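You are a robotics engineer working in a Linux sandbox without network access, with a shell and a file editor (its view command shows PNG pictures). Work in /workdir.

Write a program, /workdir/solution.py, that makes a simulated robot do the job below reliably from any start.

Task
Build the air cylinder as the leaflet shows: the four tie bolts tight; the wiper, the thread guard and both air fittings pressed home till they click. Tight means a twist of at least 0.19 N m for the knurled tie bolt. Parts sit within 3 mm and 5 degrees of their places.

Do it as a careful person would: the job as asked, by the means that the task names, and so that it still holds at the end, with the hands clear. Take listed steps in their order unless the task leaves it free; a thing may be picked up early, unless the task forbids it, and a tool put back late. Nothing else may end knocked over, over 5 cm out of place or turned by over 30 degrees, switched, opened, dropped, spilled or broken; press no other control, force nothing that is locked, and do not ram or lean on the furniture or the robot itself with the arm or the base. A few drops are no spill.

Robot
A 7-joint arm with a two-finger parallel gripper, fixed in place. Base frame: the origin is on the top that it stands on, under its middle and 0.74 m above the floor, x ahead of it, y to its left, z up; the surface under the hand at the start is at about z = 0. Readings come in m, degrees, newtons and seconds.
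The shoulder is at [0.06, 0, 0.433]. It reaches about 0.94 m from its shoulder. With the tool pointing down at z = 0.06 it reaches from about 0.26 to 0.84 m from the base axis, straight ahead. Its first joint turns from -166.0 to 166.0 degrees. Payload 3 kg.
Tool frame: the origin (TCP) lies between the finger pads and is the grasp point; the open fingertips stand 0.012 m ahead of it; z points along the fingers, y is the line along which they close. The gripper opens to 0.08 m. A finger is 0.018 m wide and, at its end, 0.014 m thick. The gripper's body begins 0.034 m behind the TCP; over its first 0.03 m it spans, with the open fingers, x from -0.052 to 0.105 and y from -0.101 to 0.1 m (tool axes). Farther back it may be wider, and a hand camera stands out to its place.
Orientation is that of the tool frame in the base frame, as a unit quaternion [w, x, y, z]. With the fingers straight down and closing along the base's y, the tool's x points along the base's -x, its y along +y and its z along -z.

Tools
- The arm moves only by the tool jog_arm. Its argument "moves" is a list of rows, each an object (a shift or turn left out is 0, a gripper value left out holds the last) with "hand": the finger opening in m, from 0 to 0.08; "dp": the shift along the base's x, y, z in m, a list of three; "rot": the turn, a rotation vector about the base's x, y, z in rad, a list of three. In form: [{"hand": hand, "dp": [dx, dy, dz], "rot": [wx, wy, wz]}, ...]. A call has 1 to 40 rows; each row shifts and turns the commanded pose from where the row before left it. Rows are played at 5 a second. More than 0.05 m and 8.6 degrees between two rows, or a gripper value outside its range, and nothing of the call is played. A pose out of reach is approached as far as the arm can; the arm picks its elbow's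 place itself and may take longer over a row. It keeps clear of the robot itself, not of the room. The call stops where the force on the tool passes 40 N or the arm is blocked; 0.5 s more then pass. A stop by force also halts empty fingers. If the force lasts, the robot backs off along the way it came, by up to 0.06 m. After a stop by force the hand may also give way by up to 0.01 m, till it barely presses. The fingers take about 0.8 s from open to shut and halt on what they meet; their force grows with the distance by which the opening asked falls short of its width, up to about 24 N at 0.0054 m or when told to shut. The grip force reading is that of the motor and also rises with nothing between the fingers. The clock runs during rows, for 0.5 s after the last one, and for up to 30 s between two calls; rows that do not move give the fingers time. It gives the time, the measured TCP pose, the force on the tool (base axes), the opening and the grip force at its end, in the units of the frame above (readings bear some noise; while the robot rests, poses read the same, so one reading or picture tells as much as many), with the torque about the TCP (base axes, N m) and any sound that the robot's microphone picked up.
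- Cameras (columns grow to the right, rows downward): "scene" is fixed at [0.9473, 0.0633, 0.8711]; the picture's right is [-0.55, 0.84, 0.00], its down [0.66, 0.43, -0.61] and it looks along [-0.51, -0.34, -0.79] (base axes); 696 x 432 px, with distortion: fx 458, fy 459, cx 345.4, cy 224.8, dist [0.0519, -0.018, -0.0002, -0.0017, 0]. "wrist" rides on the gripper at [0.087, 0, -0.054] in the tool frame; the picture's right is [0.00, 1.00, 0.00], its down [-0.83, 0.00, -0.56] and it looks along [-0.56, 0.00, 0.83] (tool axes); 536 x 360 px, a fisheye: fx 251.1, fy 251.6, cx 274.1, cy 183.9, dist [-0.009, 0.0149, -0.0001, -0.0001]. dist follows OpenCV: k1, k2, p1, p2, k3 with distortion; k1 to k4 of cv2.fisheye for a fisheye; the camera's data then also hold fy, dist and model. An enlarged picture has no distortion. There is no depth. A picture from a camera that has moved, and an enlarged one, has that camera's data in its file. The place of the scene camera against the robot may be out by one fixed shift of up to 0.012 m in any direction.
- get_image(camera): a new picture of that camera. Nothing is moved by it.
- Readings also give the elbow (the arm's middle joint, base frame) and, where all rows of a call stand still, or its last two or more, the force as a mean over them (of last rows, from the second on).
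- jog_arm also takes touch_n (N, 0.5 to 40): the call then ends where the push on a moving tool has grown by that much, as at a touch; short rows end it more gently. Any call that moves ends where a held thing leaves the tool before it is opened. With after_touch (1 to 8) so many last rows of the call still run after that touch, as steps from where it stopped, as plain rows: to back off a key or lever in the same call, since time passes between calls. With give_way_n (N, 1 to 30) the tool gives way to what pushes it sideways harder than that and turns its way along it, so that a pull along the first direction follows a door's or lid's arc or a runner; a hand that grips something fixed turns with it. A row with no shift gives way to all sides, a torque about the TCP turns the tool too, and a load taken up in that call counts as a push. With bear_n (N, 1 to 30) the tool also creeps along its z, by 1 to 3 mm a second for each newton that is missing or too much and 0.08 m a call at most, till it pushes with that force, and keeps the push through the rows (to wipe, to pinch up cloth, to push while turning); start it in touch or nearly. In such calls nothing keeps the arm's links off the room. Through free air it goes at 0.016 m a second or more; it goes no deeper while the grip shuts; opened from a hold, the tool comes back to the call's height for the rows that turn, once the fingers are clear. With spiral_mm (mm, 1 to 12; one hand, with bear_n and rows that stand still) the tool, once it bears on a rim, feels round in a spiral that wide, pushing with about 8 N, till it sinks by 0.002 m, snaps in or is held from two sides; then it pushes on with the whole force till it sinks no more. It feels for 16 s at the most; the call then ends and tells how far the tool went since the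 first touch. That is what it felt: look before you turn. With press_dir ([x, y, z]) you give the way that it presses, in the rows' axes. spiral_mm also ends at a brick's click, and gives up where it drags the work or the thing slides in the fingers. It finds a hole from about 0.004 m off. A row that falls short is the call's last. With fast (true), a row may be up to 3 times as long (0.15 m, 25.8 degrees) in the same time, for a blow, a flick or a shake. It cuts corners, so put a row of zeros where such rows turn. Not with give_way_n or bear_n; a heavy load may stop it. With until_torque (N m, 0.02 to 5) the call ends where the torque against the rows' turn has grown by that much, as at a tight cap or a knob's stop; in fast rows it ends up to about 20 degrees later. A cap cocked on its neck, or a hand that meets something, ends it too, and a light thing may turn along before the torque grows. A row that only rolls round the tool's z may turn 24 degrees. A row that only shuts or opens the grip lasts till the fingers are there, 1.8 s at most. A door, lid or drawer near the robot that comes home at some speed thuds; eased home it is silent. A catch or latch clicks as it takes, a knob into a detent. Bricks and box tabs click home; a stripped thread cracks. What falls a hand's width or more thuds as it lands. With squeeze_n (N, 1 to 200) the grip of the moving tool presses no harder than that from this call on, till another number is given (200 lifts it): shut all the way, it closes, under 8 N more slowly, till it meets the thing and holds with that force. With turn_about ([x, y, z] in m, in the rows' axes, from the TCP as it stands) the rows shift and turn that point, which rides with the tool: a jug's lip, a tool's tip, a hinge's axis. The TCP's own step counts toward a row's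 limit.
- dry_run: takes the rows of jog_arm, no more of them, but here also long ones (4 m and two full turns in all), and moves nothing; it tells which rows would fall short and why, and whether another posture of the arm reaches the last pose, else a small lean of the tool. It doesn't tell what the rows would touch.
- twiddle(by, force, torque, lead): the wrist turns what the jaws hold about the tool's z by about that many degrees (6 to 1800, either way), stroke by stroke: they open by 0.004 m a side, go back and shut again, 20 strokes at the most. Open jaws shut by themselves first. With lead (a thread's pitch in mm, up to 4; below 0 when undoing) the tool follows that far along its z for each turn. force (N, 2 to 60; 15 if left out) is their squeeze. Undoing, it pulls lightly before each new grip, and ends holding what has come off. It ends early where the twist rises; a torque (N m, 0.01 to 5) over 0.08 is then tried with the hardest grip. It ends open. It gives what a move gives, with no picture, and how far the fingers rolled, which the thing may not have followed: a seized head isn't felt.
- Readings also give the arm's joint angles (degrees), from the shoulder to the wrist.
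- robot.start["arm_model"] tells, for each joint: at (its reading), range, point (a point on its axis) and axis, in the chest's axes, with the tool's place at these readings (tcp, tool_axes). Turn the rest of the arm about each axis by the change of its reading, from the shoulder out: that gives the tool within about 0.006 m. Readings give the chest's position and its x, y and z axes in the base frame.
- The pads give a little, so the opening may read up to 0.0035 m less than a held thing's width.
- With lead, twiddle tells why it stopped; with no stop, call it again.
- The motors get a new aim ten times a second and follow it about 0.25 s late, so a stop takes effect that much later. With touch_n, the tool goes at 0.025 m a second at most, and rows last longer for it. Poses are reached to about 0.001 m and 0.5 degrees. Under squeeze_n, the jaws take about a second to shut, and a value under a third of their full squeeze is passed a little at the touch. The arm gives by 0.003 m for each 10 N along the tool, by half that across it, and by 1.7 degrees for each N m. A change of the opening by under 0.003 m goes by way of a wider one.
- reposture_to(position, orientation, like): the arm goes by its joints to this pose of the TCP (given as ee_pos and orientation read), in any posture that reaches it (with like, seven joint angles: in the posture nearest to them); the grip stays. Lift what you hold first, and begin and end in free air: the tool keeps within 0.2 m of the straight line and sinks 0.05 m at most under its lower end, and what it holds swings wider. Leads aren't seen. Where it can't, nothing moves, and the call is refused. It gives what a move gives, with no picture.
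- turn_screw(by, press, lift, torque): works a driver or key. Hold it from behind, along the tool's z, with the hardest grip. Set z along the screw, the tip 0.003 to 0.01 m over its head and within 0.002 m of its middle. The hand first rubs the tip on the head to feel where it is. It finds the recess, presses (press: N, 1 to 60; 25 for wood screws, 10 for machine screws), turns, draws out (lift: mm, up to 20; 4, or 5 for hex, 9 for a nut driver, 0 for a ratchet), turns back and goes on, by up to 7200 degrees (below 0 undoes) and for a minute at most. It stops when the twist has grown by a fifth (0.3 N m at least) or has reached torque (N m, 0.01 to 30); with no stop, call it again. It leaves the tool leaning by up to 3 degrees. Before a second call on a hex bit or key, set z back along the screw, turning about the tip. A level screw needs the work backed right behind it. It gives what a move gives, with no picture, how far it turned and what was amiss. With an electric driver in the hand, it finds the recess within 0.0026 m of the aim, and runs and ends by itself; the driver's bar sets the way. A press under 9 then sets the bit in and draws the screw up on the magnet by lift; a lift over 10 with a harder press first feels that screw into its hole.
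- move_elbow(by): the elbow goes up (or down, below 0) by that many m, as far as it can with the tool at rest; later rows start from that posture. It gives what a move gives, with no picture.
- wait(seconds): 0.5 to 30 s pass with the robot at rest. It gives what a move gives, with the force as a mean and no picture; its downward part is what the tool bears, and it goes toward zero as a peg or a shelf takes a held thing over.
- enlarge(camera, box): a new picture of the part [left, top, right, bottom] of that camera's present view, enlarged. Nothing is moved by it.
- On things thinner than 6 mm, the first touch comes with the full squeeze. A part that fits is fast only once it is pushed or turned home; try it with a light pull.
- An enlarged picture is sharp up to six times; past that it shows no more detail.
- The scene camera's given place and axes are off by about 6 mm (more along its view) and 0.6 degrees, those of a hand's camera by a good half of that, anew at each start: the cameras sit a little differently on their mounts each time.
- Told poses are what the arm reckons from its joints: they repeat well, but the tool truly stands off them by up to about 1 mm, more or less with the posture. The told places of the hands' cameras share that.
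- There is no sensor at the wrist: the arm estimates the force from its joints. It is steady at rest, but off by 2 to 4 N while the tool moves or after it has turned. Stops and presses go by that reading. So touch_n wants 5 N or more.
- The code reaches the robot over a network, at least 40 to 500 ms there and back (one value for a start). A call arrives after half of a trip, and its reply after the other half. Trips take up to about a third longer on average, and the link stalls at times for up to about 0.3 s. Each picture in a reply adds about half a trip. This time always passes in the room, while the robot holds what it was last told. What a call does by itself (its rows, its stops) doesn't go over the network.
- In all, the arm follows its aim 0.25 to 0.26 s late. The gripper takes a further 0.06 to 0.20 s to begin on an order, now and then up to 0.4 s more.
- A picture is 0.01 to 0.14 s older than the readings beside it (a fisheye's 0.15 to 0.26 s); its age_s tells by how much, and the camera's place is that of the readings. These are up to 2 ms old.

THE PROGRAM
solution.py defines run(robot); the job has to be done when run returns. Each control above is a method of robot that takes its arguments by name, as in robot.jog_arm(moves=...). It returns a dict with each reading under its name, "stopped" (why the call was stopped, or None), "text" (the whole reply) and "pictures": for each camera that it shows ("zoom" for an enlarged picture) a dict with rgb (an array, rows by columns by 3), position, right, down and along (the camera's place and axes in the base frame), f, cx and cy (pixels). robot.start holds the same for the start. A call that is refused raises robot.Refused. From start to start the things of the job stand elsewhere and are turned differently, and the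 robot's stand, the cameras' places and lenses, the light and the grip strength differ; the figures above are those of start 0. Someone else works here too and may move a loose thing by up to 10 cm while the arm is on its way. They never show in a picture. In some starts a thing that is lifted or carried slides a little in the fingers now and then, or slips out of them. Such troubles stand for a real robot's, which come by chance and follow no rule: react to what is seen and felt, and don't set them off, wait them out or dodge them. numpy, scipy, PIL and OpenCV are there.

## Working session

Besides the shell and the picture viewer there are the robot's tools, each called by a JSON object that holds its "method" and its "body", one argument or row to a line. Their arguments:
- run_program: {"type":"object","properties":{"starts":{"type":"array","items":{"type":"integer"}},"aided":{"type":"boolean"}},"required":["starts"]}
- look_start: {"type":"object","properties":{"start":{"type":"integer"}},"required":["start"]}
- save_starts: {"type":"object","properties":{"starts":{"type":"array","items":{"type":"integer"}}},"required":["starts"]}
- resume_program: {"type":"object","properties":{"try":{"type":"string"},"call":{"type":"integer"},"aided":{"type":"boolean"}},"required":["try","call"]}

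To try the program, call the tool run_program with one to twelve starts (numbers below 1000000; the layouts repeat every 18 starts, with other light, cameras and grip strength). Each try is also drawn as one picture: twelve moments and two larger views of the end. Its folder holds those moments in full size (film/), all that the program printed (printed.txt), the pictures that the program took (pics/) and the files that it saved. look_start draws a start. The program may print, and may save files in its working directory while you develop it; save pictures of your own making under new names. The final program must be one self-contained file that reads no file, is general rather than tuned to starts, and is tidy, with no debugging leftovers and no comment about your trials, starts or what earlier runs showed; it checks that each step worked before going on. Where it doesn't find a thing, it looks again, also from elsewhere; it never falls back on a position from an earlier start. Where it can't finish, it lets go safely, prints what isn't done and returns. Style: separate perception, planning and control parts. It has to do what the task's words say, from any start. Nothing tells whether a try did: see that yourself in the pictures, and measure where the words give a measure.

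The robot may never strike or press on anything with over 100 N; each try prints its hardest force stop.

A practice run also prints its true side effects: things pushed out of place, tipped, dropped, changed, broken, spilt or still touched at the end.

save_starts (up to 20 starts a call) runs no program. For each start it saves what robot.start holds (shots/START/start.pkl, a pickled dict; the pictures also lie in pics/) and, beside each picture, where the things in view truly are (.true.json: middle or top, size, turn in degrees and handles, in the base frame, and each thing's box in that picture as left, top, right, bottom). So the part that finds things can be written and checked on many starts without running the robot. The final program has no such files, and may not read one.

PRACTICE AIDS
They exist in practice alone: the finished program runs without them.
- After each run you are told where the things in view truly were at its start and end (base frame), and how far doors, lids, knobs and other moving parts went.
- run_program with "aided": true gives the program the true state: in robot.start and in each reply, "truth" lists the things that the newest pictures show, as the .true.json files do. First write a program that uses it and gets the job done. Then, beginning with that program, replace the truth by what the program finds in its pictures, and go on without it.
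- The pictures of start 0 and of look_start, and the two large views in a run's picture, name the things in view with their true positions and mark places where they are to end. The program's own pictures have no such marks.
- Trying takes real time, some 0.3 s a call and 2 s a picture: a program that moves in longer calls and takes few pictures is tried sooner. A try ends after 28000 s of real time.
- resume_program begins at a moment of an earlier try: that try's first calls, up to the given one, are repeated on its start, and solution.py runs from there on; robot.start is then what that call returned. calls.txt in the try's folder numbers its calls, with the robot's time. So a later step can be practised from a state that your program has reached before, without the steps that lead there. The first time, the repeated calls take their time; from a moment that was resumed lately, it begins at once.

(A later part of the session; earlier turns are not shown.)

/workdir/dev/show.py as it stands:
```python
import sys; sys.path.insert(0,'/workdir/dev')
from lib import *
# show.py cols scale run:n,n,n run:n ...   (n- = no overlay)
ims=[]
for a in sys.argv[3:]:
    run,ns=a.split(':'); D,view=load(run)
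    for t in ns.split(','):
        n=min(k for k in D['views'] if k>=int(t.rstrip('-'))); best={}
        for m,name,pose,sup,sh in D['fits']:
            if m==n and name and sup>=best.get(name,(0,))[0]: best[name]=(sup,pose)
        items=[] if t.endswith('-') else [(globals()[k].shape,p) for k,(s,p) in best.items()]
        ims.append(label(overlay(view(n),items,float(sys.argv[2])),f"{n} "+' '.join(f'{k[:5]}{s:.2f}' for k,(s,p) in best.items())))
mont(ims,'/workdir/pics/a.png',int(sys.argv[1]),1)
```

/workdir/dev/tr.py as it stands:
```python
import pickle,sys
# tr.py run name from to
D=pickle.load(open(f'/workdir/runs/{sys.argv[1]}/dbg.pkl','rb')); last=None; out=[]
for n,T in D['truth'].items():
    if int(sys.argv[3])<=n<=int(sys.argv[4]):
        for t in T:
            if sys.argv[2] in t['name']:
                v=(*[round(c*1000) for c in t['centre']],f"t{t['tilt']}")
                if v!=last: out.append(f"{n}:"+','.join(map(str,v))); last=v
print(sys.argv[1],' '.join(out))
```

```bash
cd /workdir; cat src/m_job.py
```

```text
# ======================================================================================
# The job
# ======================================================================================

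class Job(Handler):
    """The steps of the leaflet, each checked and, where it went wrong, tried again."""

    ATTEMPTS = 12
    NUDGES = np.array([(0, 0, 0), (0, 0, 0), (1.2, 0, 0), (-1.2, 0, 0), (0, 1.2, 0), (0, -1.2, 0)]) * MM
    TIGHT, TORQUE = 0.19, 0.25
    STEADY_FOLD = 168  # with the elbow bent farther, the hand sways as it turns

    def __init__(self, robot):
        super().__init__(robot)
        self.tightened = False

    def seat_of(self, step, mate=None):
        mate = self.bench.thing(step.mate).pose if mate is None else mate
        return mate @ frame(turn("z", step.yaw), np.array(step.seat) * MM)

    def hover_of(self, step):
        """The height over its seat from which a part is lowered."""
        rod = self.bench.thing(ROD)
        if not rod.loose and step.seat[:2] == (0, 0):
            return rod.pose[2, 3] + ROD.shape.height + 0.014 - self.seat_of(step)[2, 3]
        return (step.gates[0] + step.headroom) * MM

    def hovers(self, step, thing, hold):
        """Stances from which a part that is held like that can be lowered into its place."""
        space = Space(self.arm.kinematics, self.bench.bodies(thing), step.width * MM + 0.006)
        lowest = (step.release + step.slack / 2) * MM
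        for stance in placings(space, step.kind, raised(self.seat_of(step), lowest), hold, self.arm.joints):
            hover = space.beside(stance, (self.hover_of(step) - lowest) * UP)
            if hover and space.hand_gap(hover.pose) > min(space.hand_gap(stance.pose) - 0.5 * MM, 0):
                yield hover

    def sight_seat(self, step):
        """The seat as it appears from the arm's present posture."""
        mate = self.bench.thing(step.mate)
        view = self.look(mate.middle, mate.kind.shape.reach)
        freedom = freedom_of((0.001, 0.001, 0.0005), (0, 0, 0.5 if mate.kind.symmetry else 0))
        fit = refine([view], mate.kind.shape, mate.pose, freedom, self.bench.bodies(mate), windows=(4, 3, 2, 1.5, 1))
        dbg('mate', fit.support, fit.share, (fit.pose - mate.pose)[:3, 3] / MM, wrap(heading(fit.pose) - heading(mate.pose)))
        return self.seat_of(step, fit.pose if fit.support > FAIR_FIT else None)

    def pick_ups(self, step, thing, *without):
        """Stances just before a grasp of the part; first those with which it is best taken and put in."""
        space, emptied = (Space(self.arm.kinematics, self.bench.bodies(*without, *more), opening_for(step)) for more in ((), (thing,)))
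        strains = {}

        def hold_of(grasp):
            return step.kind.handier(inverse(grasp.pose) @ thing.pose)

        def whole_strain(grasp):
            key = round(pitch_of(hold_of(grasp))), round(tool_yaw(grasp.pose)) * bool(step.kind.symmetry)
            if key not in strains:
                strains[key] = next((hover.strain for hover in self.hovers(step, thing, hold_of(grasp))), 5 * CONTORTED)
            return grasp.strain + effort(self.arm.joints, grasp.joints) / 2 + strains[key]

        clear = [grasp for grasp in grasps(emptied, step, thing.pose, self.arm.joints) if space.hand_gap(grasp.pose) > 0]
        for grasp in sorted(clear, key=whole_strain):
            laden = Space(self.arm.kinematics, self.bench.bodies(thing, *without), step.width * MM, (step.kind.shape, hold_of(grasp)))
            before, after = standoff(space, emptied, thing, grasp), laden.beside(grasp, lift_for(step.kind) * UP)
            if before and after and space.way_up(before, self.bench.floor()) and laden.way_up(after, self.bench.floor(thing)):
                yield before

    def pick_up(self, step, thing):
        """Picks the part up. Tells whether there was a way to."""
        self.ready_hand(step)
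        way = self.set_out(self.space(), self.pick_ups(step, thing))
        if way:
            self.grip(step, thing, self.approach(step, thing, way))
        return bool(way)

    def fetch(self, step, thing):
        """Picks the part up, if need be with a makeshift grip; or else another one that stands in the way."""
        if not thing.support:
            self.seek(thing)
        grips = grips_for(step, thing.pose)
        if any(self.pick_up(grip, thing) for grip in grips):
            return
        others = [(way, other) for way, other in zip(STEPS, self.bench.parts) if other.loose and other.support and other is not thing]
        for way, other in sorted(others, key=lambda pair: norm(pair[1].middle - thing.middle) + pair[1].kind.sunk):
            if any(any(self.pick_ups(grip, thing, other)) for grip in grips[:2]) and self.pick_up(way, other):
                return
        thing.support = 0.0
        raise Setback("it is out of the hand's reach")

    def insert(self, step, thing):
        """Lowers the held part into its place; where it catches, lifts it and aims anew."""
        arm, hover = self.arm, self.hover_of(step)
        for nudge in self.NUDGES:
            self.measure_hold()
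            seat = self.sight_seat(step)
            if not thing.kind.symmetry:
                seat = frame(aligning(thing.pose[:3, 2], UP) @ thing.pose[:3, :3], seat[:3, 3])
            goal = shifted(seat @ inverse(self.hold), turn("z", tool_yaw(arm.aim)) @ nudge)
            arm.move(raised(goal, hover - 0.004), 0.05)
            if self.sink(step, goal):
                return
            dbg('CAUGHT')
            arm.move(raised(goal, hover), 0.04)
        raise Hindered("it did not go in")

    def sink(self, step, goal):
        """Lowers the hand toward goal. Tells whether the part got deep enough and, if it should, clicked."""
        arm, clicks, bottom = self.arm, self.arm.clicks, (step.release or -4) * MM

        def is_deep():
            dbg('down', (arm.pose - goal)[:3, 3] / MM)
            return (arm.pose - goal)[2, 3] < (step.gates[-1] - 3 if step.clicks else step.release + step.slack) * MM

        for _ in range(len(step.gates) + 1):
            arm.lower(raised(goal, bottom), np.array([*step.gates, step.release]) * MM - bottom)
            if is_deep() or arm.press(0.008, 13):
                break
        if not is_deep():
            return False
        for force in (12, 20, 30) if step.clicks else ():
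            arm.press(0.012, force)
            dbg('pressed', force, (arm.pose - goal)[:3, 3] / MM, arm.clicks - clicks)
            if arm.clicks > clicks:
                arm.press(0.003, 10)
                dbg('home', (arm.pose - goal)[:3, 3] / MM)
                break
        return arm.clicks > clicks or not step.clicks

    def inspect(self, step, thing, proud=0.0, reach=0.005):
        """Looks for a part on the axis of its seat, within reach of standing that proud.
        Returns how far it does stand proud, or None if it is not seen there."""
        seat, shape, others = self.seat_of(step), thing.kind.shape, self.bench.bodies(thing)
        expected, top = raised(seat, proud), min(shape.height, 0.05)
        view = self.look(apply(expected, (*shape.middle[:2], shape.height - top / 2)), np.hypot(shape.radius, top / 2) + reach + 0.003)
        freedom = freedom_of((0.0002, 0.0002, 0.003), (0, 0, 1 if thing.kind.symmetry else 0))
        guess = slide(view, shape, expected, reach, np.array([UP, view.tool[:3, 1] * MM / reach]), others)
        fit = refine([view], shape, guess.pose, freedom, others, prior=expected)
        dbg('seated', fit.support, fit.share, (fit.pose - seat)[:3, 3] / MM, fit.pose[2, 3] / MM, wrap(heading(fit.pose) - heading(seat)))
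        if fit.support < (0.3 if thing.kind is BOLT else 0.4):
            return None
        thing.pose, thing.support = fit.pose, fit.support
        return (fit.pose - seat)[2, 3]

    def is_seated(self, step, thing):
        """Looks from where the hand is and, in doubt, from two more sides."""
        proud = self.inspect(step, thing)
        for yaws in (range(0, 180, 30), range(180, 360, 30)):
            if (proud is None or proud > 2.5 * MM) and self.visit(apply(self.seat_of(step), thing.kind.shape.middle), 0.2, yaws=yaws):
                proud = self.inspect(step, thing, 0.008, 0.012)
        return proud is not None and proud <= 2.5 * MM

    def tamp(self, step):
        """Pats a part that was dropped into the base's pocket with the fingertips, so that it falls flat."""
        arm, spot = self.arm, apply(self.bench.base.pose, (0, 0, BASE.shape.height + PAD[:, 2].max()))
        self.withdraw()
        arm.open_hand(2 * (step.kind.face[0] - 7) * MM)
        yaw, space = tool_yaw(arm.aim), self.space(self.bench.thing(step.kind))
        for aside in (90, 0):
            poses = [(tool_pose(spot + 0.025 * UP, yaw + aside + half_turn), 0) for half_turn in (0, 180)]
            if self.go_to(space, best_stances(space, poses, arm.joints)):
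                arm.lower(raised(arm.aim, -0.026), [0.001, 0.006])

    def fit_part(self, step, thing):
        """One attempt to bring a part into its place."""
        if not self.held:
            self.fetch(step, thing)
        if self.grip_used is not step:
            self.set_down()
            raise Setback("it, or a part in its way, first had to be moved")
        if len(self.spoilt) % 3 == 2 or not self.go_to(self.space(), self.hovers(step, thing, self.hold)):
            self.set_down()
            raise Hindered("it needs a new grip")
        clicks = self.arm.clicks
        try:
            self.insert(step, thing)
            self.let_go()
        except Slipped:
            self.lose()
            self.arm.open_hand(0.02)
        if step.clicks:
            if self.arm.clicks <= clicks:
                raise Setback("it has not clicked" if self.is_seated(step, thing) else "it does not sit in its place")
            thing.pose, thing.support = self.seat_of(step), CLEAR_FIT
        elif not self.is_seated(step, thing):
            if step.kind not in (STOP, SEAL):
                raise Setback("it does not sit in its place")
            self.tamp(step)
            if not self.is_seated(step, thing):
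                raise Setback("it does not lie flat in its place")
        thing.pose, thing.loose = at_height(thing.pose, self.seat_of(step)[2, 3]), False

    def turn_bolt(self, step, bolt, upto):
        """Turns a bolt on till it has run upto mm down its thread, or till it is tight.
        Returns how far it was turned, and the twist at which it stopped or else 0."""
        arm, turned, twist = self.arm, 0.0, 0.0
        self.ready_hand(step)
        space, without = self.space(), self.space(bolt, fold=self.STEADY_FOLD)
        stances = grasps(without, step, bolt.pose, arm.joints, pitches=[0])
        if not self.go_to(space, filter(None, (standoff(space, without, bolt, stance) for stance in stances))):
            raise Setback("a bolt is out of the hand's reach")
        seat = self.sight_seat(step)
        angle = (upto - bolt.run) / BOLT_PITCH * 360
        while twist == 0 and turned < angle - 10:
            arm.move(grasp_pose(step, raised(seat, -BOLT_SINK * bolt.run * MM), tool_yaw(arm.aim), 0), touch_n=8)
            rolled, twist = arm.screw(min(angle - turned, 1800), self.TORQUE)
            turned, bolt.run = turned + max(rolled, 30), min(bolt.run + rolled / 360 * BOLT_PITCH, BOLT_TRAVEL)
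            bolt.pose = raised(seat, -BOLT_SINK * bolt.run * MM)
            dbg('turned', rolled, bolt.run, twist)
        arm.unwind()
        arm.move(at_height(arm.aim, self.CLEAR_HEIGHT + 0.015))
        if twist is None:
            raise Hindered("the hand was stopped while turning it")
        return turned, twist

    def tighten(self):
        """Brings two opposite bolts down together, so that the head stays level, then the other two;
        and since each bolt eases its neighbours, goes round till none of them gives any more."""
        bolts = [(step, thing) for step, thing in zip(STEPS, self.bench.parts) if step.kind is BOLT]
        for (step, bolt), short in zip(bolts, (0.3, 0.1)):
            self.persist("running a tie bolt down", self.turn_bolt, step, bolt, BOLT_TRAVEL - short)
        for _ in range(4):
            if max(self.persist("tightening a tie bolt", self.tighten_bolt, step, bolt) for step, bolt in bolts) < 60:
                break
        self.tightened = True

    def tighten_bolt(self, step, bolt):
        """A bolt is tight when it takes the twist and has come all the way down. Returns how far it was turned."""
        turned, twist = self.turn_bolt(step, bolt, 2 * BOLT_TRAVEL)
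        proud = self.inspect(step, bolt, -BOLT_TRAVEL * MM / 2)
        if proud is not None:
            bolt.run = np.clip(-proud / MM / BOLT_SINK, 0, BOLT_TRAVEL)
        if twist < self.TIGHT or bolt.run < BOLT_TRAVEL - 2:
            raise Hindered("it is not tight yet")
        return turned

    def prepare(self):
        self.find_base()
        self.calibrate()
        self.find_leaflet()
        for view in self.overviews():
            self.bench.notice(view, 0.8)

    def persist(self, name, action, *arguments):
        """Repeats an action till it goes through without a setback."""
        self.spoilt = []
        for attempt in range(1, self.ATTEMPTS + 1):
            try:
                return action(*arguments)
            except Setback as setback:
                dbg('SETBACK', setback)
                print(f"{name}: {setback}")
                if isinstance(setback, Hindered):
                    self.spoilt.append(self.target)
                if self.held and not self.arm.gripping:
                    self.lose()
                self.bench.settle()
                if attempt == self.ATTEMPTS:
                    raise

    def do(self, index):
        step, thing = STEPS[index], self.bench.parts[index]
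        if step.kind is BUSH:
            self.tighten()
            dbg('=====', 'bush proper')
        self.persist(thing.kind.name, self.fit_part, step, thing)

    def stand_clear(self):
        """Puts down whatever is still held, and takes the hand away."""
        if self.held:
            self.set_down()
        self.withdraw()

    def run(self):
        done = 0
        try:
            self.persist("looking round", self.prepare)
            while done < len(STEPS):
                self.do(done)
                done += 1
            print("The cylinder is built.")
        except Setback:
            left = [step.kind.name for step in STEPS[done:]]
            print("Not fitted:", ", ".join(left) + ("; the tie bolts are not all tight." if not self.tightened else "."))
        with contextlib.suppress(Setback):
            self.persist("standing clear", self.stand_clear)


def run(robot):
    Job(robot).run()
```

```bash
cd /workdir; ps aux | grep "[m]ock" | awk '{print $2,$11,$12,$13,$14,$15,$16}'; cat dev/sum2.py | head -50; cat dev/lg.sh; ls runs | tail -14; python3 dev/sum2.py 022_start146 7 8 9 | cut -c1-900
```

```text
8573 sh -c export OMP_NUM_THREADS=1; python3 dev/mock4.py
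8796 /bin/sh dev/mockall.sh    
8799 xargs -P2 -I@ sh -c timeout
8865 sh -c timeout 400 python3 -u
8866 timeout 400 python3 -u dev/mock.py 9
8879 sh -c timeout 400 python3 -u
8880 timeout 400 python3 -u dev/mock.py 10
import sys,re,pickle
# compact summary of steps with setbacks: sum2.py run [steps]
run=sys.argv[1]; want=set(map(int,sys.argv[2:])); txt=open(f'/workdir/runs/{run}/log.txt').read().replace('===== bush proper','')
for part in txt.split('=====')[1:]:
    L=part.split('\n'); i=int(L[0].split()[-1])
    if (want and i not in want) or (not want and 'SETBACK' not in part): continue
    out=[]; n=0; n0=None
    for l in L[1:]:
        if l[:1].isdigit(): n=int(l.split()[0]); n0=n0 or n; continue
        l=l.strip(); x=re.sub(r'[\[\]]',' ',l).split()
        if not l: continue
        if x[0]=='candidate': o=f'c{float(x[1]):.2f}'.replace('0.','.')
        elif x[0]=='pinpoint':
            f=eval(l[l.index(']')+1:]); b=max(f,key=lambda t:t[2]) if f else None; o=f'P{n}'+(f'({b[0]},{b[1]},{b[2]})' if b else '-')
        elif x[0]=='close': o=f'look{n}:{float(x[2]):.2f}/p{float(x[-1]):.0f}'
        elif x[0]=='hold': o=f'hold{n}:{float(x[1]):.2f}/'+(f'{float(x[-1]):.0f}' if 'NO' not in l else 'NT')
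        elif x[0]=='mate': continue
        elif x[0]=='down': o=f'd{float(x[-1]):.0f}'
        elif x[0]=='seated': o=f'seat{n}:{float(x[1]):.2f}/{float(x[5]):.1f}'
        elif x[0]=='SETBACK': o='<'+l[8:].replace('it was ','').replace('it is ','').replace('the ','')[:24]+'>'
        elif x[0]=='pressed': o='click' if x[-1]!='0' else 'press'
        elif x[0]=='set': o=f'setdown{n}/{float(x[-1]):.0f}'
        else: o=l[:30]
        if not out or out[-1]!=o: out.append(o)
    s=' '.join(out).replace('<it slipped out of finger>','slip'); print(f'{i} [{n-(n0 or n)}]',s[:600 if want else 330])
#!/bin/sh
# usage: lg.sh run from to
sed -n "/===== $2/,/===== $3/p" /workdir/runs/$1/log.txt | grep -v -e ' enlarge ' -e ' wait ' | sed -e 's/; the commanded pose[^|]*//g; s/stopped in row [0-9]*: the force on the tool changed by as much as was asked/TOUCH/g; s/ (the readings are from after the stop)//g; s/jog_arm/jog/; s/reposture_to /swing/; s/, /,/g; s/\(\.[0-9][0-9]\)[0-9]\+/\1/g; s/ STOPPED<[^>]*>/ !/; s/ t=[0-9.]*//; s/ g=[-0-9.]*//' | cut -c1-${4:-260}
020_start142
020_start143
022_start144
022_start145
022_start146
022_start147
022_start148
022_start149
022_start150
022_start151
022_start153
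022_start154
022_start156
022_start157
7 [20] look195:0.78/p-48 hold203:0.62/-46 d-0 seat208:0.61/0.6
8 [19] look215:0.57/p-0 hold223:0.73/1 d-1 seat228:0.55/0.5
9 [443] look235:0.67/p-0 hold243:0.67/2 d2 seat248:0.27/3.5 seat252:0.38/5.2 seat255:0.15/2.3 <it does not sit in its p> look260:0.37/p-0 <not where seen> c.45 P279(91,0.44,30) c.63 P289(90,0.42,24) c.58 P302(91,0.56,60) <out of hand's reach> c.51 P313(75,0.35,0) c.41 P329(90,0.53,50) <out of hand's reach> c.43 P338(87,0.24,-12) c.52 P348(91,0.45,23) c.50 P358(89,0.47,38) c.47 P369(96,0.58,34) <out of hand's reach> c.46 P380(93,0.49,47) c.51 P390(90,0.52,46) <out of hand's reach> c.46 P402(91,0.52,52) c.46 P412(92,0.51,44) c.50 P423(91,0.47,39) c.59 P434(90,0.53,49) <out of hand's reach> c.51 P449(91,
```

```bash
cd /workdir; pkill -f mockall; pkill -f xargs; pkill -f mock; awk '/^2(4[0-9]|5[0-9]|6[0-1]) /{p=1} /^262 /{exit} p' runs/022_start146/log.txt | grep -v -e ' enlarge ' -e ' wait ' | sed -e 's/; the commanded pose[^|]*//g' | cut -c1-230; python3 dev/tr.py 022_start146 bolt 236 262 | head -40; python3 dev/sum2.py 022_start156 7 8 9 10 11
```

```text
240 jog_arm n=8 dp=[0.0, 0.0, 167.2] -> t=401.9 p=[419.7, -120.7, 360.0] F=[-0.2, -0.5, -3.1] w=23.5 g=34.6
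241 reposture_to  -> t=404.8 p=[244.3, 313.4, 360.1] F=[2.7, -2.3, -2.0] w=23.5 g=34.9 q=[57, -27, 2, 157, 1, 50, 73]
242 jog_arm n=4 dp=[0.0, 0.0, -53.2] -> t=406.2 p=[244.4, 313.2, 306.8] F=[1.0, -2.5, -3.3] w=23.5 g=34.4
    hold 0.6742911411480473 [3.63 0.1  0.27] 1.721284448462249
    mate 0.7447365076708293 0.9112903225806451 [-0.6  -0.57  0.14] -0.33620359018615886
245 jog_arm n=2 dp=[-0.9, 0.1, -3.6] -> t=407.6 p=[243.1, 313.1, 302.6] F=[-0.8, 0.0, -3.2] w=23.5 g=35.1
246 jog_arm touch_n=7 n=18 dp=[0.0, 0.0, -131.3] -> t=415.1 p=[244.5, 314.6, 177.3] F=[3.2, 2.5, -6.5] w=24.0 g=35.9 STOPPED<stopped in row 15: the force on the tool changed by as much as was asked| stopped in row 15: the force on
    down [1.01 1.34 1.72]
    down [1.01 1.34 1.72]
247 jog_arm n=2 dp=[0.0, 0.0, 0.0] hand=31.0 -> t=416.6 p=[244.5, 314.7, 177.6] F=[0.9, -1.4, -1.0] w=31.1 g=0.0
    seated 0.2737088285776164 0.5606060606060606 [0.48 1.2  3.53] 34.030403334052814 0.0
249 jog_arm n=3 dp=[0.0, 0.0, 51.9] -> t=418.1 p=[243.4, 312.8, 229.2] F=[1.2, 0.0, -0.9] w=31.1 g=0.1
250 reposture_to  -> t=419.3 p=[270.5, 312.2, 231.6] F=[1.1, 0.3, 0.3] w=31.1 g=0.0 q=[53, -5, 3, 161, 1, 24, 55]
    seated 0.3781757301183101 0.7875 [0.2  1.09 5.17] 35.66785497331363 0.0
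253 reposture_to  -> t=422.2 p=[266.2, 299.5, 231.5] F=[1.5, 2.5, 0.2] w=31.1 g=0.1 q=[50, -7, 6, 163, 2, 24, 84]
    seated 0.15049639224937064 0.7676348547717843 [-0.29 -0.56  2.29] 32.78642743451465 0.0
    SETBACK it does not sit in its place
256 jog_arm n=2 dp=[0.0, 0.0, 0.0] hand=38.8 -> t=424.6 p=[266.2, 299.6, 231.5] F=[1.7, 1.8, -0.4] w=38.9 g=0.0
257 reposture_to  -> t=433.7 p=[245.2, 314.7, 214.7] F=[4.0, -1.2, 1.4] w=38.9 g=0.1 q=[51, -3, 9, 163, 1, 20, 89]
    close look 0.37087018370380165 [ 1.65  1.64 -0.75] 0.4503892430258188 pitch -0.0
    SETBACK it is not where it was seen
261 reposture_to  -> t=436.9 p=[219.2, 327.8, 315.4] F=[2.6, -0.1, -0.6] w=38.9 g=0.0 q=[65, -21, -1, 160, -1, 41, 94]
022_start146 236:314,246,103,t0 236:428,0,77,t2 236:425,-57,77,t2 236:420,-119,77,t2 237:314,246,103,t0 237:428,0,77,t2 237:425,-57,77,t2 237:420,-119,77,t2 238:314,246,103,t0 238:428,0,77,t2 238:425,-57,77,t2 238:419,-120,77,t2 239:314,246,103,t0 239:428,0,77,t2 239:425,-57,77,t2 239:419,-119,120,t2 240:314,246,103,t0 240:428,0,77,t2 240:425,-57,77,t2 240:420,-120,288,t2 241:314,246,103,t0 241:428,0,77,t2 241:425,-57,77,t2 241:243,314,288,t1 242:314,246,103,t0 242:428,0,77,t2 242:425,-57,77,t2 242:244,314,235,t1 243:314,246,103,t0 243:428,0,77,t2 243:425,-57,77,t2 243:244,314,235,t1 244:314,246,103,t0 244:428,0,77,t2 244:425,-57,77,t2 244:244,314,235,t1 245:314,246,103,t0 245:428,0,77,t2 245:425,-57,77,t2 245:244,314,231,t0 246:314,246,103,t0 246:428,0,77,t2 246:425,-57,77,t2 246:248,315,105,t3 247:314,246,103,t0 247:428,0,77,t2 247:425,-57,77,t2 247:249,315,105,t1 248:314,246,103,t0 248:428,0,77,t2 248:425,-57,77,t2 248:249,315,105,t1 249:314,246,103,t0 249:428,0,77,t2 249:425,-57,77,t2 249:249,315,105,t1 250:314,246,103,t0 250:428,0,77,t2 250:425,-57,77,t2 250:249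,315,105,t1 251:314,246,103,t0 251:428,0,77,t2 251:425,-57,77,t2 251:249,315,105,t1 252:314,246,103,t0 252:428,0,77,t2 252:425,-57,77,t2 252:249,315,105,t1 253:314,246,103,t0 253:428,0,77,t2 253:425,-57,77,t2 253:249,315,105,t1 254:314,246,103,t0 254:428,0,77,t2 254:425,-57,77,t2 254:249,315,105,t1 255:314,246,103,t0 255:428,0,77,t2 255:425,-57,77,t2 255:249,315,105,t1 256:314,246,103,t0 256:428,0,77,t2 256:425,-57,77,t2 256:249,315,105,t1 257:314,246,103,t0 257:428,0,77,t2 257:425,-57,77,t2 257:249,315,105,t1 258:314,246,103,t0 258:428,0,77,t2 258:425,-57,77,t2 258:249,315,105,t1 259:314,246,103,t0 259:428,0,77,t2 259:425,-57,77,t2 259:249,315,105,t1 260:314,246,103,t0 260:428,0,77,t2 260:425,-57,77,t2 260:249,315,105,t1 261:314,246,103,t0 261:428,0,77,t2 261:425,-57,77,t2 261:249,315,105,t1 262:314,246,103,t0 262:428,0,77,t2 262:425,-57,77,t2 262:249,315,105,t1
7 [46] look201:0.69/p-0 DROP T slip c.72 P219(2,0.72,468) look226:0.76/p0 hold232:0.81/-2 hold235:0.78/-3 d-0 seat240:0.78/0.1
8 [19] look247:0.65/p0 hold255:0.75/-0 d-1 seat260:0.57/0.2
9 [19] look267:0.69/p0 hold275:0.77/-1 d0 seat280:0.59/0.3
10 [20] look288:0.67/p-0 hold296:0.79/0 d-0 seat301:0.51/0.7
11 [99] look309:0.66/p0 hold317:0.63/-2 d4 CAUGHT <arm fell short (stopped > slip c.48 P333(111,0.56,93) <out of hand's reach> c.43 P345(107,0.54,84) look353:0.24/p29 <not where seen> c.48 P364(102,0.51,52) c.50 P374(98,0.55,70) <out of hand's reach> c.49 P386(100,0.54,65) <out of hand's reach> c.50 P398(111,0.56,93) <out of hand's reach> GAVE UP 11
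```

```bash
cd /workdir; python3 dev/show.py 3 0.8 022_start146:243,244,248,252,255,260
```

```text
(no output)
```

View /workdir/pics/a.png

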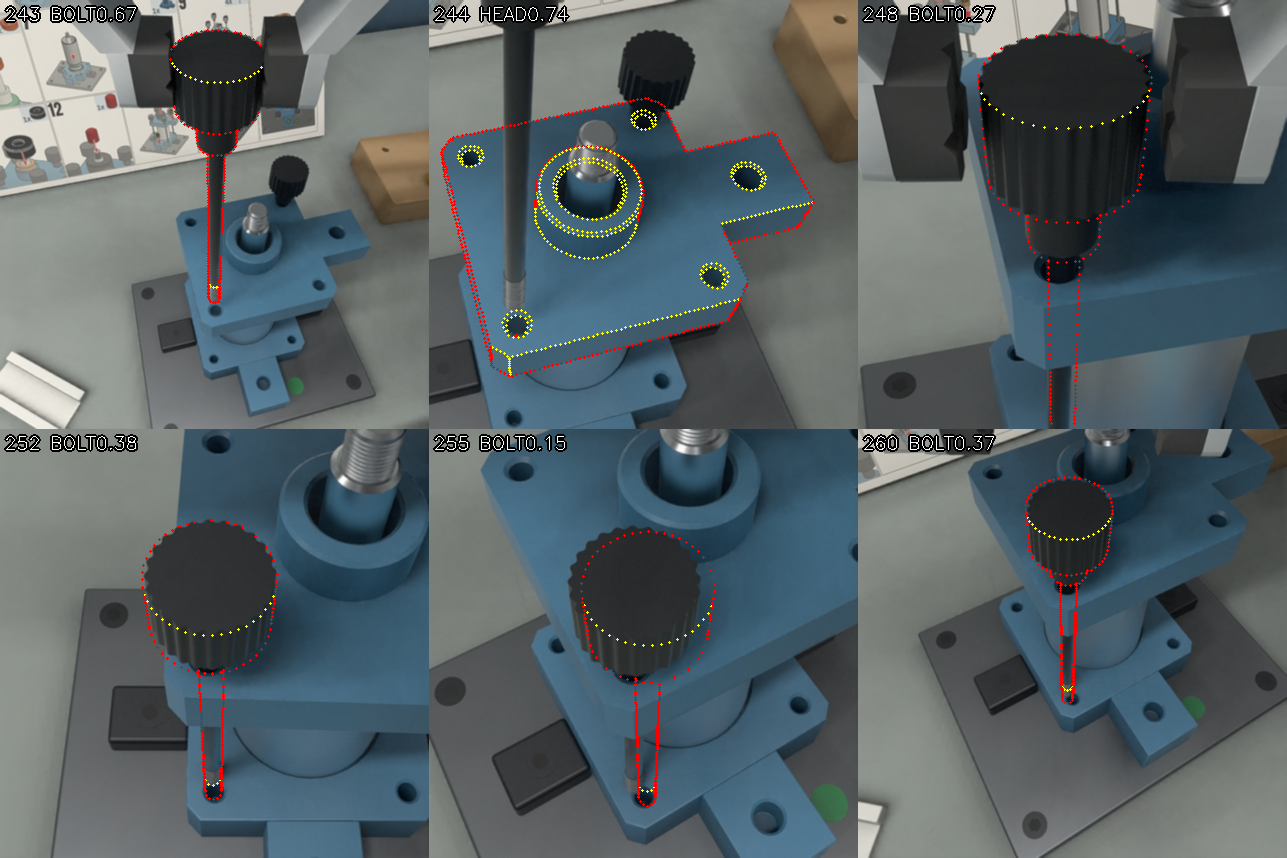

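```bash
cd /workdir; awk '/^31[4-9] /{p=1} /^328 /{exit} p' runs/022_start156/log.txt | grep -v -e ' enlarge ' -e ' wait ' | sed -e 's/; the commanded pose[^|]*//g' | cut -c1-200; cat dev/tr.py; cat dev/dbg.py | head -70
```

```text
314 jog_arm n=6 dp=[0.0, 0.0, 118.5] -> t=643.9 p=[324.6, -218.4, 311.2] F=[0.7, -1.2, -1.8] w=24.1 g=34.5
315 reposture_to  -> t=646.2 p=[514.9, 71.9, 347.2] F=[2.1, -0.5, -0.4] w=24.1 g=34.5 q=[9, -8, 0, 141, 0, 47, -156]
316 jog_arm n=3 dp=[0.0, 0.0, -40.6] -> t=647.5 p=[514.6, 71.8, 306.1] F=[0.8, -1.6, -1.6] w=24.1 g=35.1
    hold 0.6345730947047898 [-2.76 -1.59 -3.13] -1.994156351716349
    mate 0.6788455982682432 0.7367816091954023 [-0.52  0.4  -0.27] 1.41747531472447e-05
319 jog_arm n=2 dp=[-2.4, 1.0, -7.4] -> t=649.7 p=[512.2, 72.2, 298.9] F=[1.5, -0.5, -2.2] w=24.1 g=35.1 q=[9, -4, 0, 146, -3, 37, -154]
320 jog_arm touch_n=7 n=18 dp=[0.0, 0.0, -131.3] -> t=656.9 p=[513.1, 71.5, 175.8] F=[0.3, -2.1, 1.7] w=23.8 g=34.8 STOPPED<stopped in row 13: the force on the tool changed by as much as was asked| st
    down [ 0.58 -0.9   3.93]
321 jog_arm touch_n=13 n=10 dp=[0.0, 0.0, -8.0] -> t=659.0 p=[513.1, 71.5, 175.8] F=[-0.6, 0.1, 0.6] w=23.8 g=34.8 STOPPED<stopped in row 7: the force on the tool changed by as much as was asked| stop
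    down [ 0.58 -0.9   3.93]
    CAUGHT
322 jog_arm n=17 dp=[0.0, 0.0, 127.4] -> t=660.4 p=[510.8, 72.1, 183.1] F=[-0.3, 1.7, -1.3] w=23.1 g=35.2 STOPPED<stopped in row 4: the force on the tool passed its limit at 40 N (the readings are fro
    SETBACK the arm fell short (stopped in row 4: the force on the tool passed its limit at 40 N (the readings are from after the stop)
323 jog_arm n=9 dp=[0.0, 0.0, 174.6] -> t=662.1 p=[510.0, 72.6, 187.9] F=[-1.3, 0.7, -0.9] w=0.0 g=27.1 STOPPED<stopped in row 2: the force on the tool passed its limit at 40 N (the readings are from 
    SETBACK it slipped out of the fingers
324 jog_arm n=2 dp=[0.0, 0.0, 4.4] -> t=663.5 p=[509.9, 72.5, 190.8] F=[-1.1, 0.0, -1.1] w=0.0 g=26.9 | stops so far: 2, the hardest at 40 N
325 reposture_to  -> t=665.3 p=[533.4, 44.3, 315.6] F=[-1.2, 1.2, -1.5] w=0.0 g=27.6 q=[8, -2, -2, 140, 0, 42, -114] | stops so far: 2, the hardest at 40 N
    candidate 0.4780686217471815 27.739663470439524 85.99128442633085
import pickle,sys
# tr.py run name from to
D=pickle.load(open(f'/workdir/runs/{sys.argv[1]}/dbg.pkl','rb')); last=None; out=[]
for n,T in D['truth'].items():
    if int(sys.argv[3])<=n<=int(sys.argv[4]):
        for t in T:
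            if sys.argv[2] in t['name']:
                v=(*[round(c*1000) for c in t['centre']],f"t{t['tilt']}")
                if v!=last: out.append(f"{n}:"+','.join(map(str,v))); last=v
print(sys.argv[1],' '.join(out))

# ---------------- development wrapper ----------------
import pickle as _pickle, traceback as _tb
_STD={'clock','ee_pos','orientation','contact_force','mean force','moment','opening','grip_force','joint angles','elbow',"joints allow a turn about the tool's z of",'chest position','chest axes'}
_LOG=[]; _VIEWS={}; _N=[0]; _FITS=[]; _MISC={}
np.set_printoptions(suppress=True,linewidth=200,precision=2)
def dbg(*a): _LOG.append('    '+' '.join(str(x) for x in a))
class _Spy:
    def __init__(s,r): s._r=r; s.start=r.start; s.Refused=r.Refused
    def __getattr__(s,name):
        f=getattr(s._r,name)
        def call(**kw):
            _N[0]+=1
            try: r=f(**kw)
            except s.Refused as e:
                _LOG.append(f'{_N[0]} {name} REFUSED {e}'); raise
            o={k:v for k,v in kw.items() if k not in('moves','position','orientation','like','camera')}
            if 'moves' in kw:
                o['n']=len(kw['moves']); o['dp']=(sum(np.array(m.get('dp',[0,0,0.])) for m in kw['moves'])*1000).round(1).tolist()
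                for m in kw['moves']:
                    if 'hand' in m: o['hand']=round(m['hand']*1000,1)
            line=f'{_N[0]} {name} '+' '.join(f'{k}={v}' for k,v in o.items())
            if 'ee_pos' in r:
                line+=f" -> t={r['clock']} p={(np.array(r['ee_pos'])*1000).round(1).tolist()} F={r['contact_force']} w={r['opening']*1000:.1f} g={r['grip_force']}"+(f" M={r['moment']}" if _MISC.get('M') else '')+(f" q={np.round(r['joint angles']).astype(int).tolist()}" if name in('reposture_to','twiddle') or any(any(m.get('rot',[0])) and norm(m['rot'])>.03 for m in kw.get('moves',())) else '')
                ex=[l for l in r['text'].splitlines() if l.split(':')[0] not in _STD and not l.startswith('truth')]
                if r.get('stopped'): line+=f" STOPPED<{r['stopped']}>"
                if ex: line+=' | '+' | '.join(ex)
            if 'truth' in r: _MISC.setdefault('truth',{})[_N[0]]=r['truth']
            _LOG.append(line); return r
        return call
_take=Camera.take
def _t(s,*a,**k):
    v=_take(s,*a,**k); v.n=_N[0]; _VIEWS[v.n]=dict(tool=v.tool,mount=s.mount,opening=a[1]); _MISC['mount']=s.mount; return v
Camera.take=_t
_refine=refine
_NAMES={id(v.shape):k for k,v in list(globals().items()) if isinstance(v,Kind)}
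def refine(views,shape,pose,*a,**k):
    f=_refine(views,shape,pose,*a,**k); _FITS.append((views[0].n,_NAMES.get(id(shape)),f.pose,f.support,f.share)); return f
_run=run
def run(robot):
    try: _run(_Spy(robot))
    except Exception: print(_tb.format_exc()[-1500:]); _LOG.append(_tb.format_exc())
    finally:
        open('log.txt','w').write('\n'.join(_LOG)+'\n'); _pickle.dump(dict(views=_VIEWS,fits=_FITS,**_MISC),open('dbg.pkl','wb'))
def _snap(j):
    return dict(n=_N[0],things=[(t.pose,t.support,t.loose) for t in j.bench.things],more=[(t.astray,t.run) for t in j.bench.things],colour=j.bench.table_colour,
                camera={k:v for k,v in j.camera.__dict__.items() if k!='robot'},kin=dict(j.arm.kinematics.__dict__),
                arm={k:v for k,v in j.arm.__dict__.items() if k not in('robot','kinematics','reply')})
def _restore(robot,S):
    j=Job.__new__(Job); j.bench=Bench(); j.held=j.hold=j.grip_used=None
    for t,(p,s,l) in zip(j.bench.things,S['things']): t.pose,t.support,t.loose=p,s,l
    j.bench.table_colour=S['colour']; j.spoilt=[]; j.tightened=False; j.target=np.eye(4)
    for t,m in zip(j.bench.things,S.get('more',())): t.astray,t.run=m
    j.camera=Camera.__new__(Camera); j.camera.__dict__.update(S['camera'],robot=robot)
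    j.arm=Arm.__new__(Arm); j.arm.__dict__.update(S['arm'],robot=robot,kinematics=Kinematics.__new__(Kinematics)); j.arm.kinematics.__dict__.update(S['kin'])
    _N[0]=S['n']; return j
_do=Job.do
def _d(j,i):
    dbg('=====',STEPS[i].kind.name,i); _MISC.setdefault('snap',{})[i]=_pickle.dumps(_snap(j)); _do(j,i)
Job.do=_d
```

```bash
cd /workdir; cat > dev/bs.py <<'E'
import sys,re,glob,numpy as np
rows=[]
for f in sorted(sum((glob.glob(f'/workdir/runs/{a}*/log.txt') for a in sys.argv[1:]),[])):
    txt=open(f).read().replace('===== bush proper','')
    out=[]
    for part in txt.split('=====')[1:]:
        L=part.split('\n'); i=int(L[0].split()[-1])
        if i not in (8,9,10,11): continue
        h=d=None; last=None
        for l in L[1:]:
            x=re.sub(r'[\[\]]',' ',l).split()
            if not x: continue
            if x[0]=='hold': h='NT' if 'NO' in l else ','.join(f'{float(v):.1f}' for v in x[2:5]); d=None
            if x[0]=='down' and d is None: d=','.join(f'{float(v):.1f}' for v in x[1:4]); out.append(f'{i}:h{h} d{d}')
    print(f.split('/')[-2][-3:],' | '.join(out[:7]).replace('0.','.'))
E
python3 dev/bs.py 020 022; python3 dev/show.py 3 0.8 022_start156:317,318,309
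```

```text
128 8:h.2,-1.7,.4 d.0,-1.2,-.5 | 9:h3.0,-.7,.4 d-.1,-1.0,-.3 | 10:h1.0,-1.4,.7 d.6,.2,-.3 | 11:h1.2,.6,1.1 d.8,.7,-.8
129 8:h-1.9,1.0,.3 d-.5,.2,-.3 | 9:h-4.0,-.7,.5 d.0,.6,-.3 | 10:h-.6,.6,.4 d-.9,.0,-.2 | 11:h-4.8,-.6,1.0 d-1.0,.4,-.3
130 8:h-.9,-1.2,.0 d-.0,-1.1,-.7 | 9:h2.6,-.8,.7 d.2,-1.1,-.7 | 10:h2.8,.1,-.2 d.2,-.4,.6 | 11:h1.8,-1.4,.4 d.1,.2,.3
131 8:h1.7,1.2,.2 d-.4,.4,-.6 | 9:h-3.8,.8,.7 d-.7,.4,-.5 | 10:h2.2,-.2,.7 d-.8,-.6,-.9 | 11:h.5,.9,.7 d.3,-.6,.3
132 8:h.1,-2.1,.6 d.5,-.3,.2 | 9:h-.6,-1.2,.6 d.3,-1.0,-.4 | 10:h3.0,.5,-.9 d-.1,-1.4,.6 | 11:h-4.2,-.6,1.9 d-.5,-.6,-2.2
133 8:h3.3,-.1,.2 d.5,-.7,-.1 | 9:h.4,-1.4,.4 d.7,-.8,-.2 | 10:h-1.4,-1.0,.6 d.7,-.9,-.3 | 11:h2.6,-.0,.8 d.4,-.8,-.3
134 8:h2.0,.1,.4 d.8,-.6,-.2 | 9:h.6,-.8,.3 d.8,.1,.0 | 10:h-1.0,-1.1,-.3 d.6,.5,.1 | 11:h1.8,.8,.7 d1.0,.0,.2
135 8:h2.6,.0,.6 d.3,.8,-.1 | 9:h-3.3,1.0,.8 d.3,1.1,-.9 | 10:h1.4,.5,1.4 d.8,-.1,-1.3 | 11:h-.1,1.1,1.9 d.6,-.5,3.5 | 11:h-2.4,-1.2,-1.0 d1.1,-.7,1.3
138 8:h-1.9,.2,.5 d-.3,.2,-.1 | 9:h-4.1,.3,.3 d-1.0,-.2,.4 | 10:h.3,1.1,.1 d-.7,.6,-.2 | 11:h-3.5,-.7,.2 d-.4,-.1,.2
141 8:h-3.6,-.4,-.2 d.1,.5,.1 | 9:h-3.6,-.7,-.3 d-.1,.5,.2 | 10:h.7,1.0,-.2 d-.4,.1,.3 | 11:h-8.2,.4,-.4 d-.2,.6,.2
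142 
143 8:h-.1,-1.2,1.2 d-.1,-.9,-.7 | 9:h-.2,.1,-.1 d-.9,-.1,-.1 | 10:h-3.8,.5,.5 d.2,.6,-.3 | 11:h-.4,1.2,.3 d.2,-.2,-.5
144 8:h.2,.1,-.0 d-1.2,.4,.9
145 
146 8:h.1,-1.9,.2 d.5,-.8,-.6 | 9:h3.6,.1,.3 d1.0,1.3,1.7
147 8:h-.1,.3,.2 d-.3,.3,.6
148 8:h-.1,-1.6,.2 d.3,-.3,-.2
149 8:h-1.7,.5,.1 d-.1,.7,-.8 | 9:h-3.5,-.2,-.1 d.1,.9,-.5 | 10:h-3.8,.6,.4 d.8,.1,-.2 | 11:h2.6,.7,.2 d.9,-.1,-.3
150 8:h.4,-2.2,.2 d.8,-.1,.2 | 9:h2.4,-.9,.1 d.1,.2,.0 | 10:h3.0,-.3,-1.3 d-1.0,-.3,.3 | 11:h-3.5,1.6,.6 d-.9,.1,-.4
151 8:h-.3,.2,.5 d-.9,-.2,1.0
153 8:h.8,.9,.2 d.8,.2,-.4
154 8:h-1.7,.5,-.0 d.6,.8,-.1 | 9:h-4.2,.1,-.0 d-.0,.6,-.3 | 10:h1.1,.8,-.2 d-.8,.6,.2 | 11:h-2.4,-1.2,-1.5 d.5,.3,2.4 | 11:h-1.5,.0,1.9 d-.1,.9,-.1
156 8:h-1.2,.9,.2 d-.8,-.2,-.7 | 9:h-4.4,.1,-.0 d-.2,.2,.0 | 10:h.8,.8,.3 d-.4,-.2,-.0 | 11:h-2.8,-1.6,-3.1 d.6,-.9,3.9
157 
```

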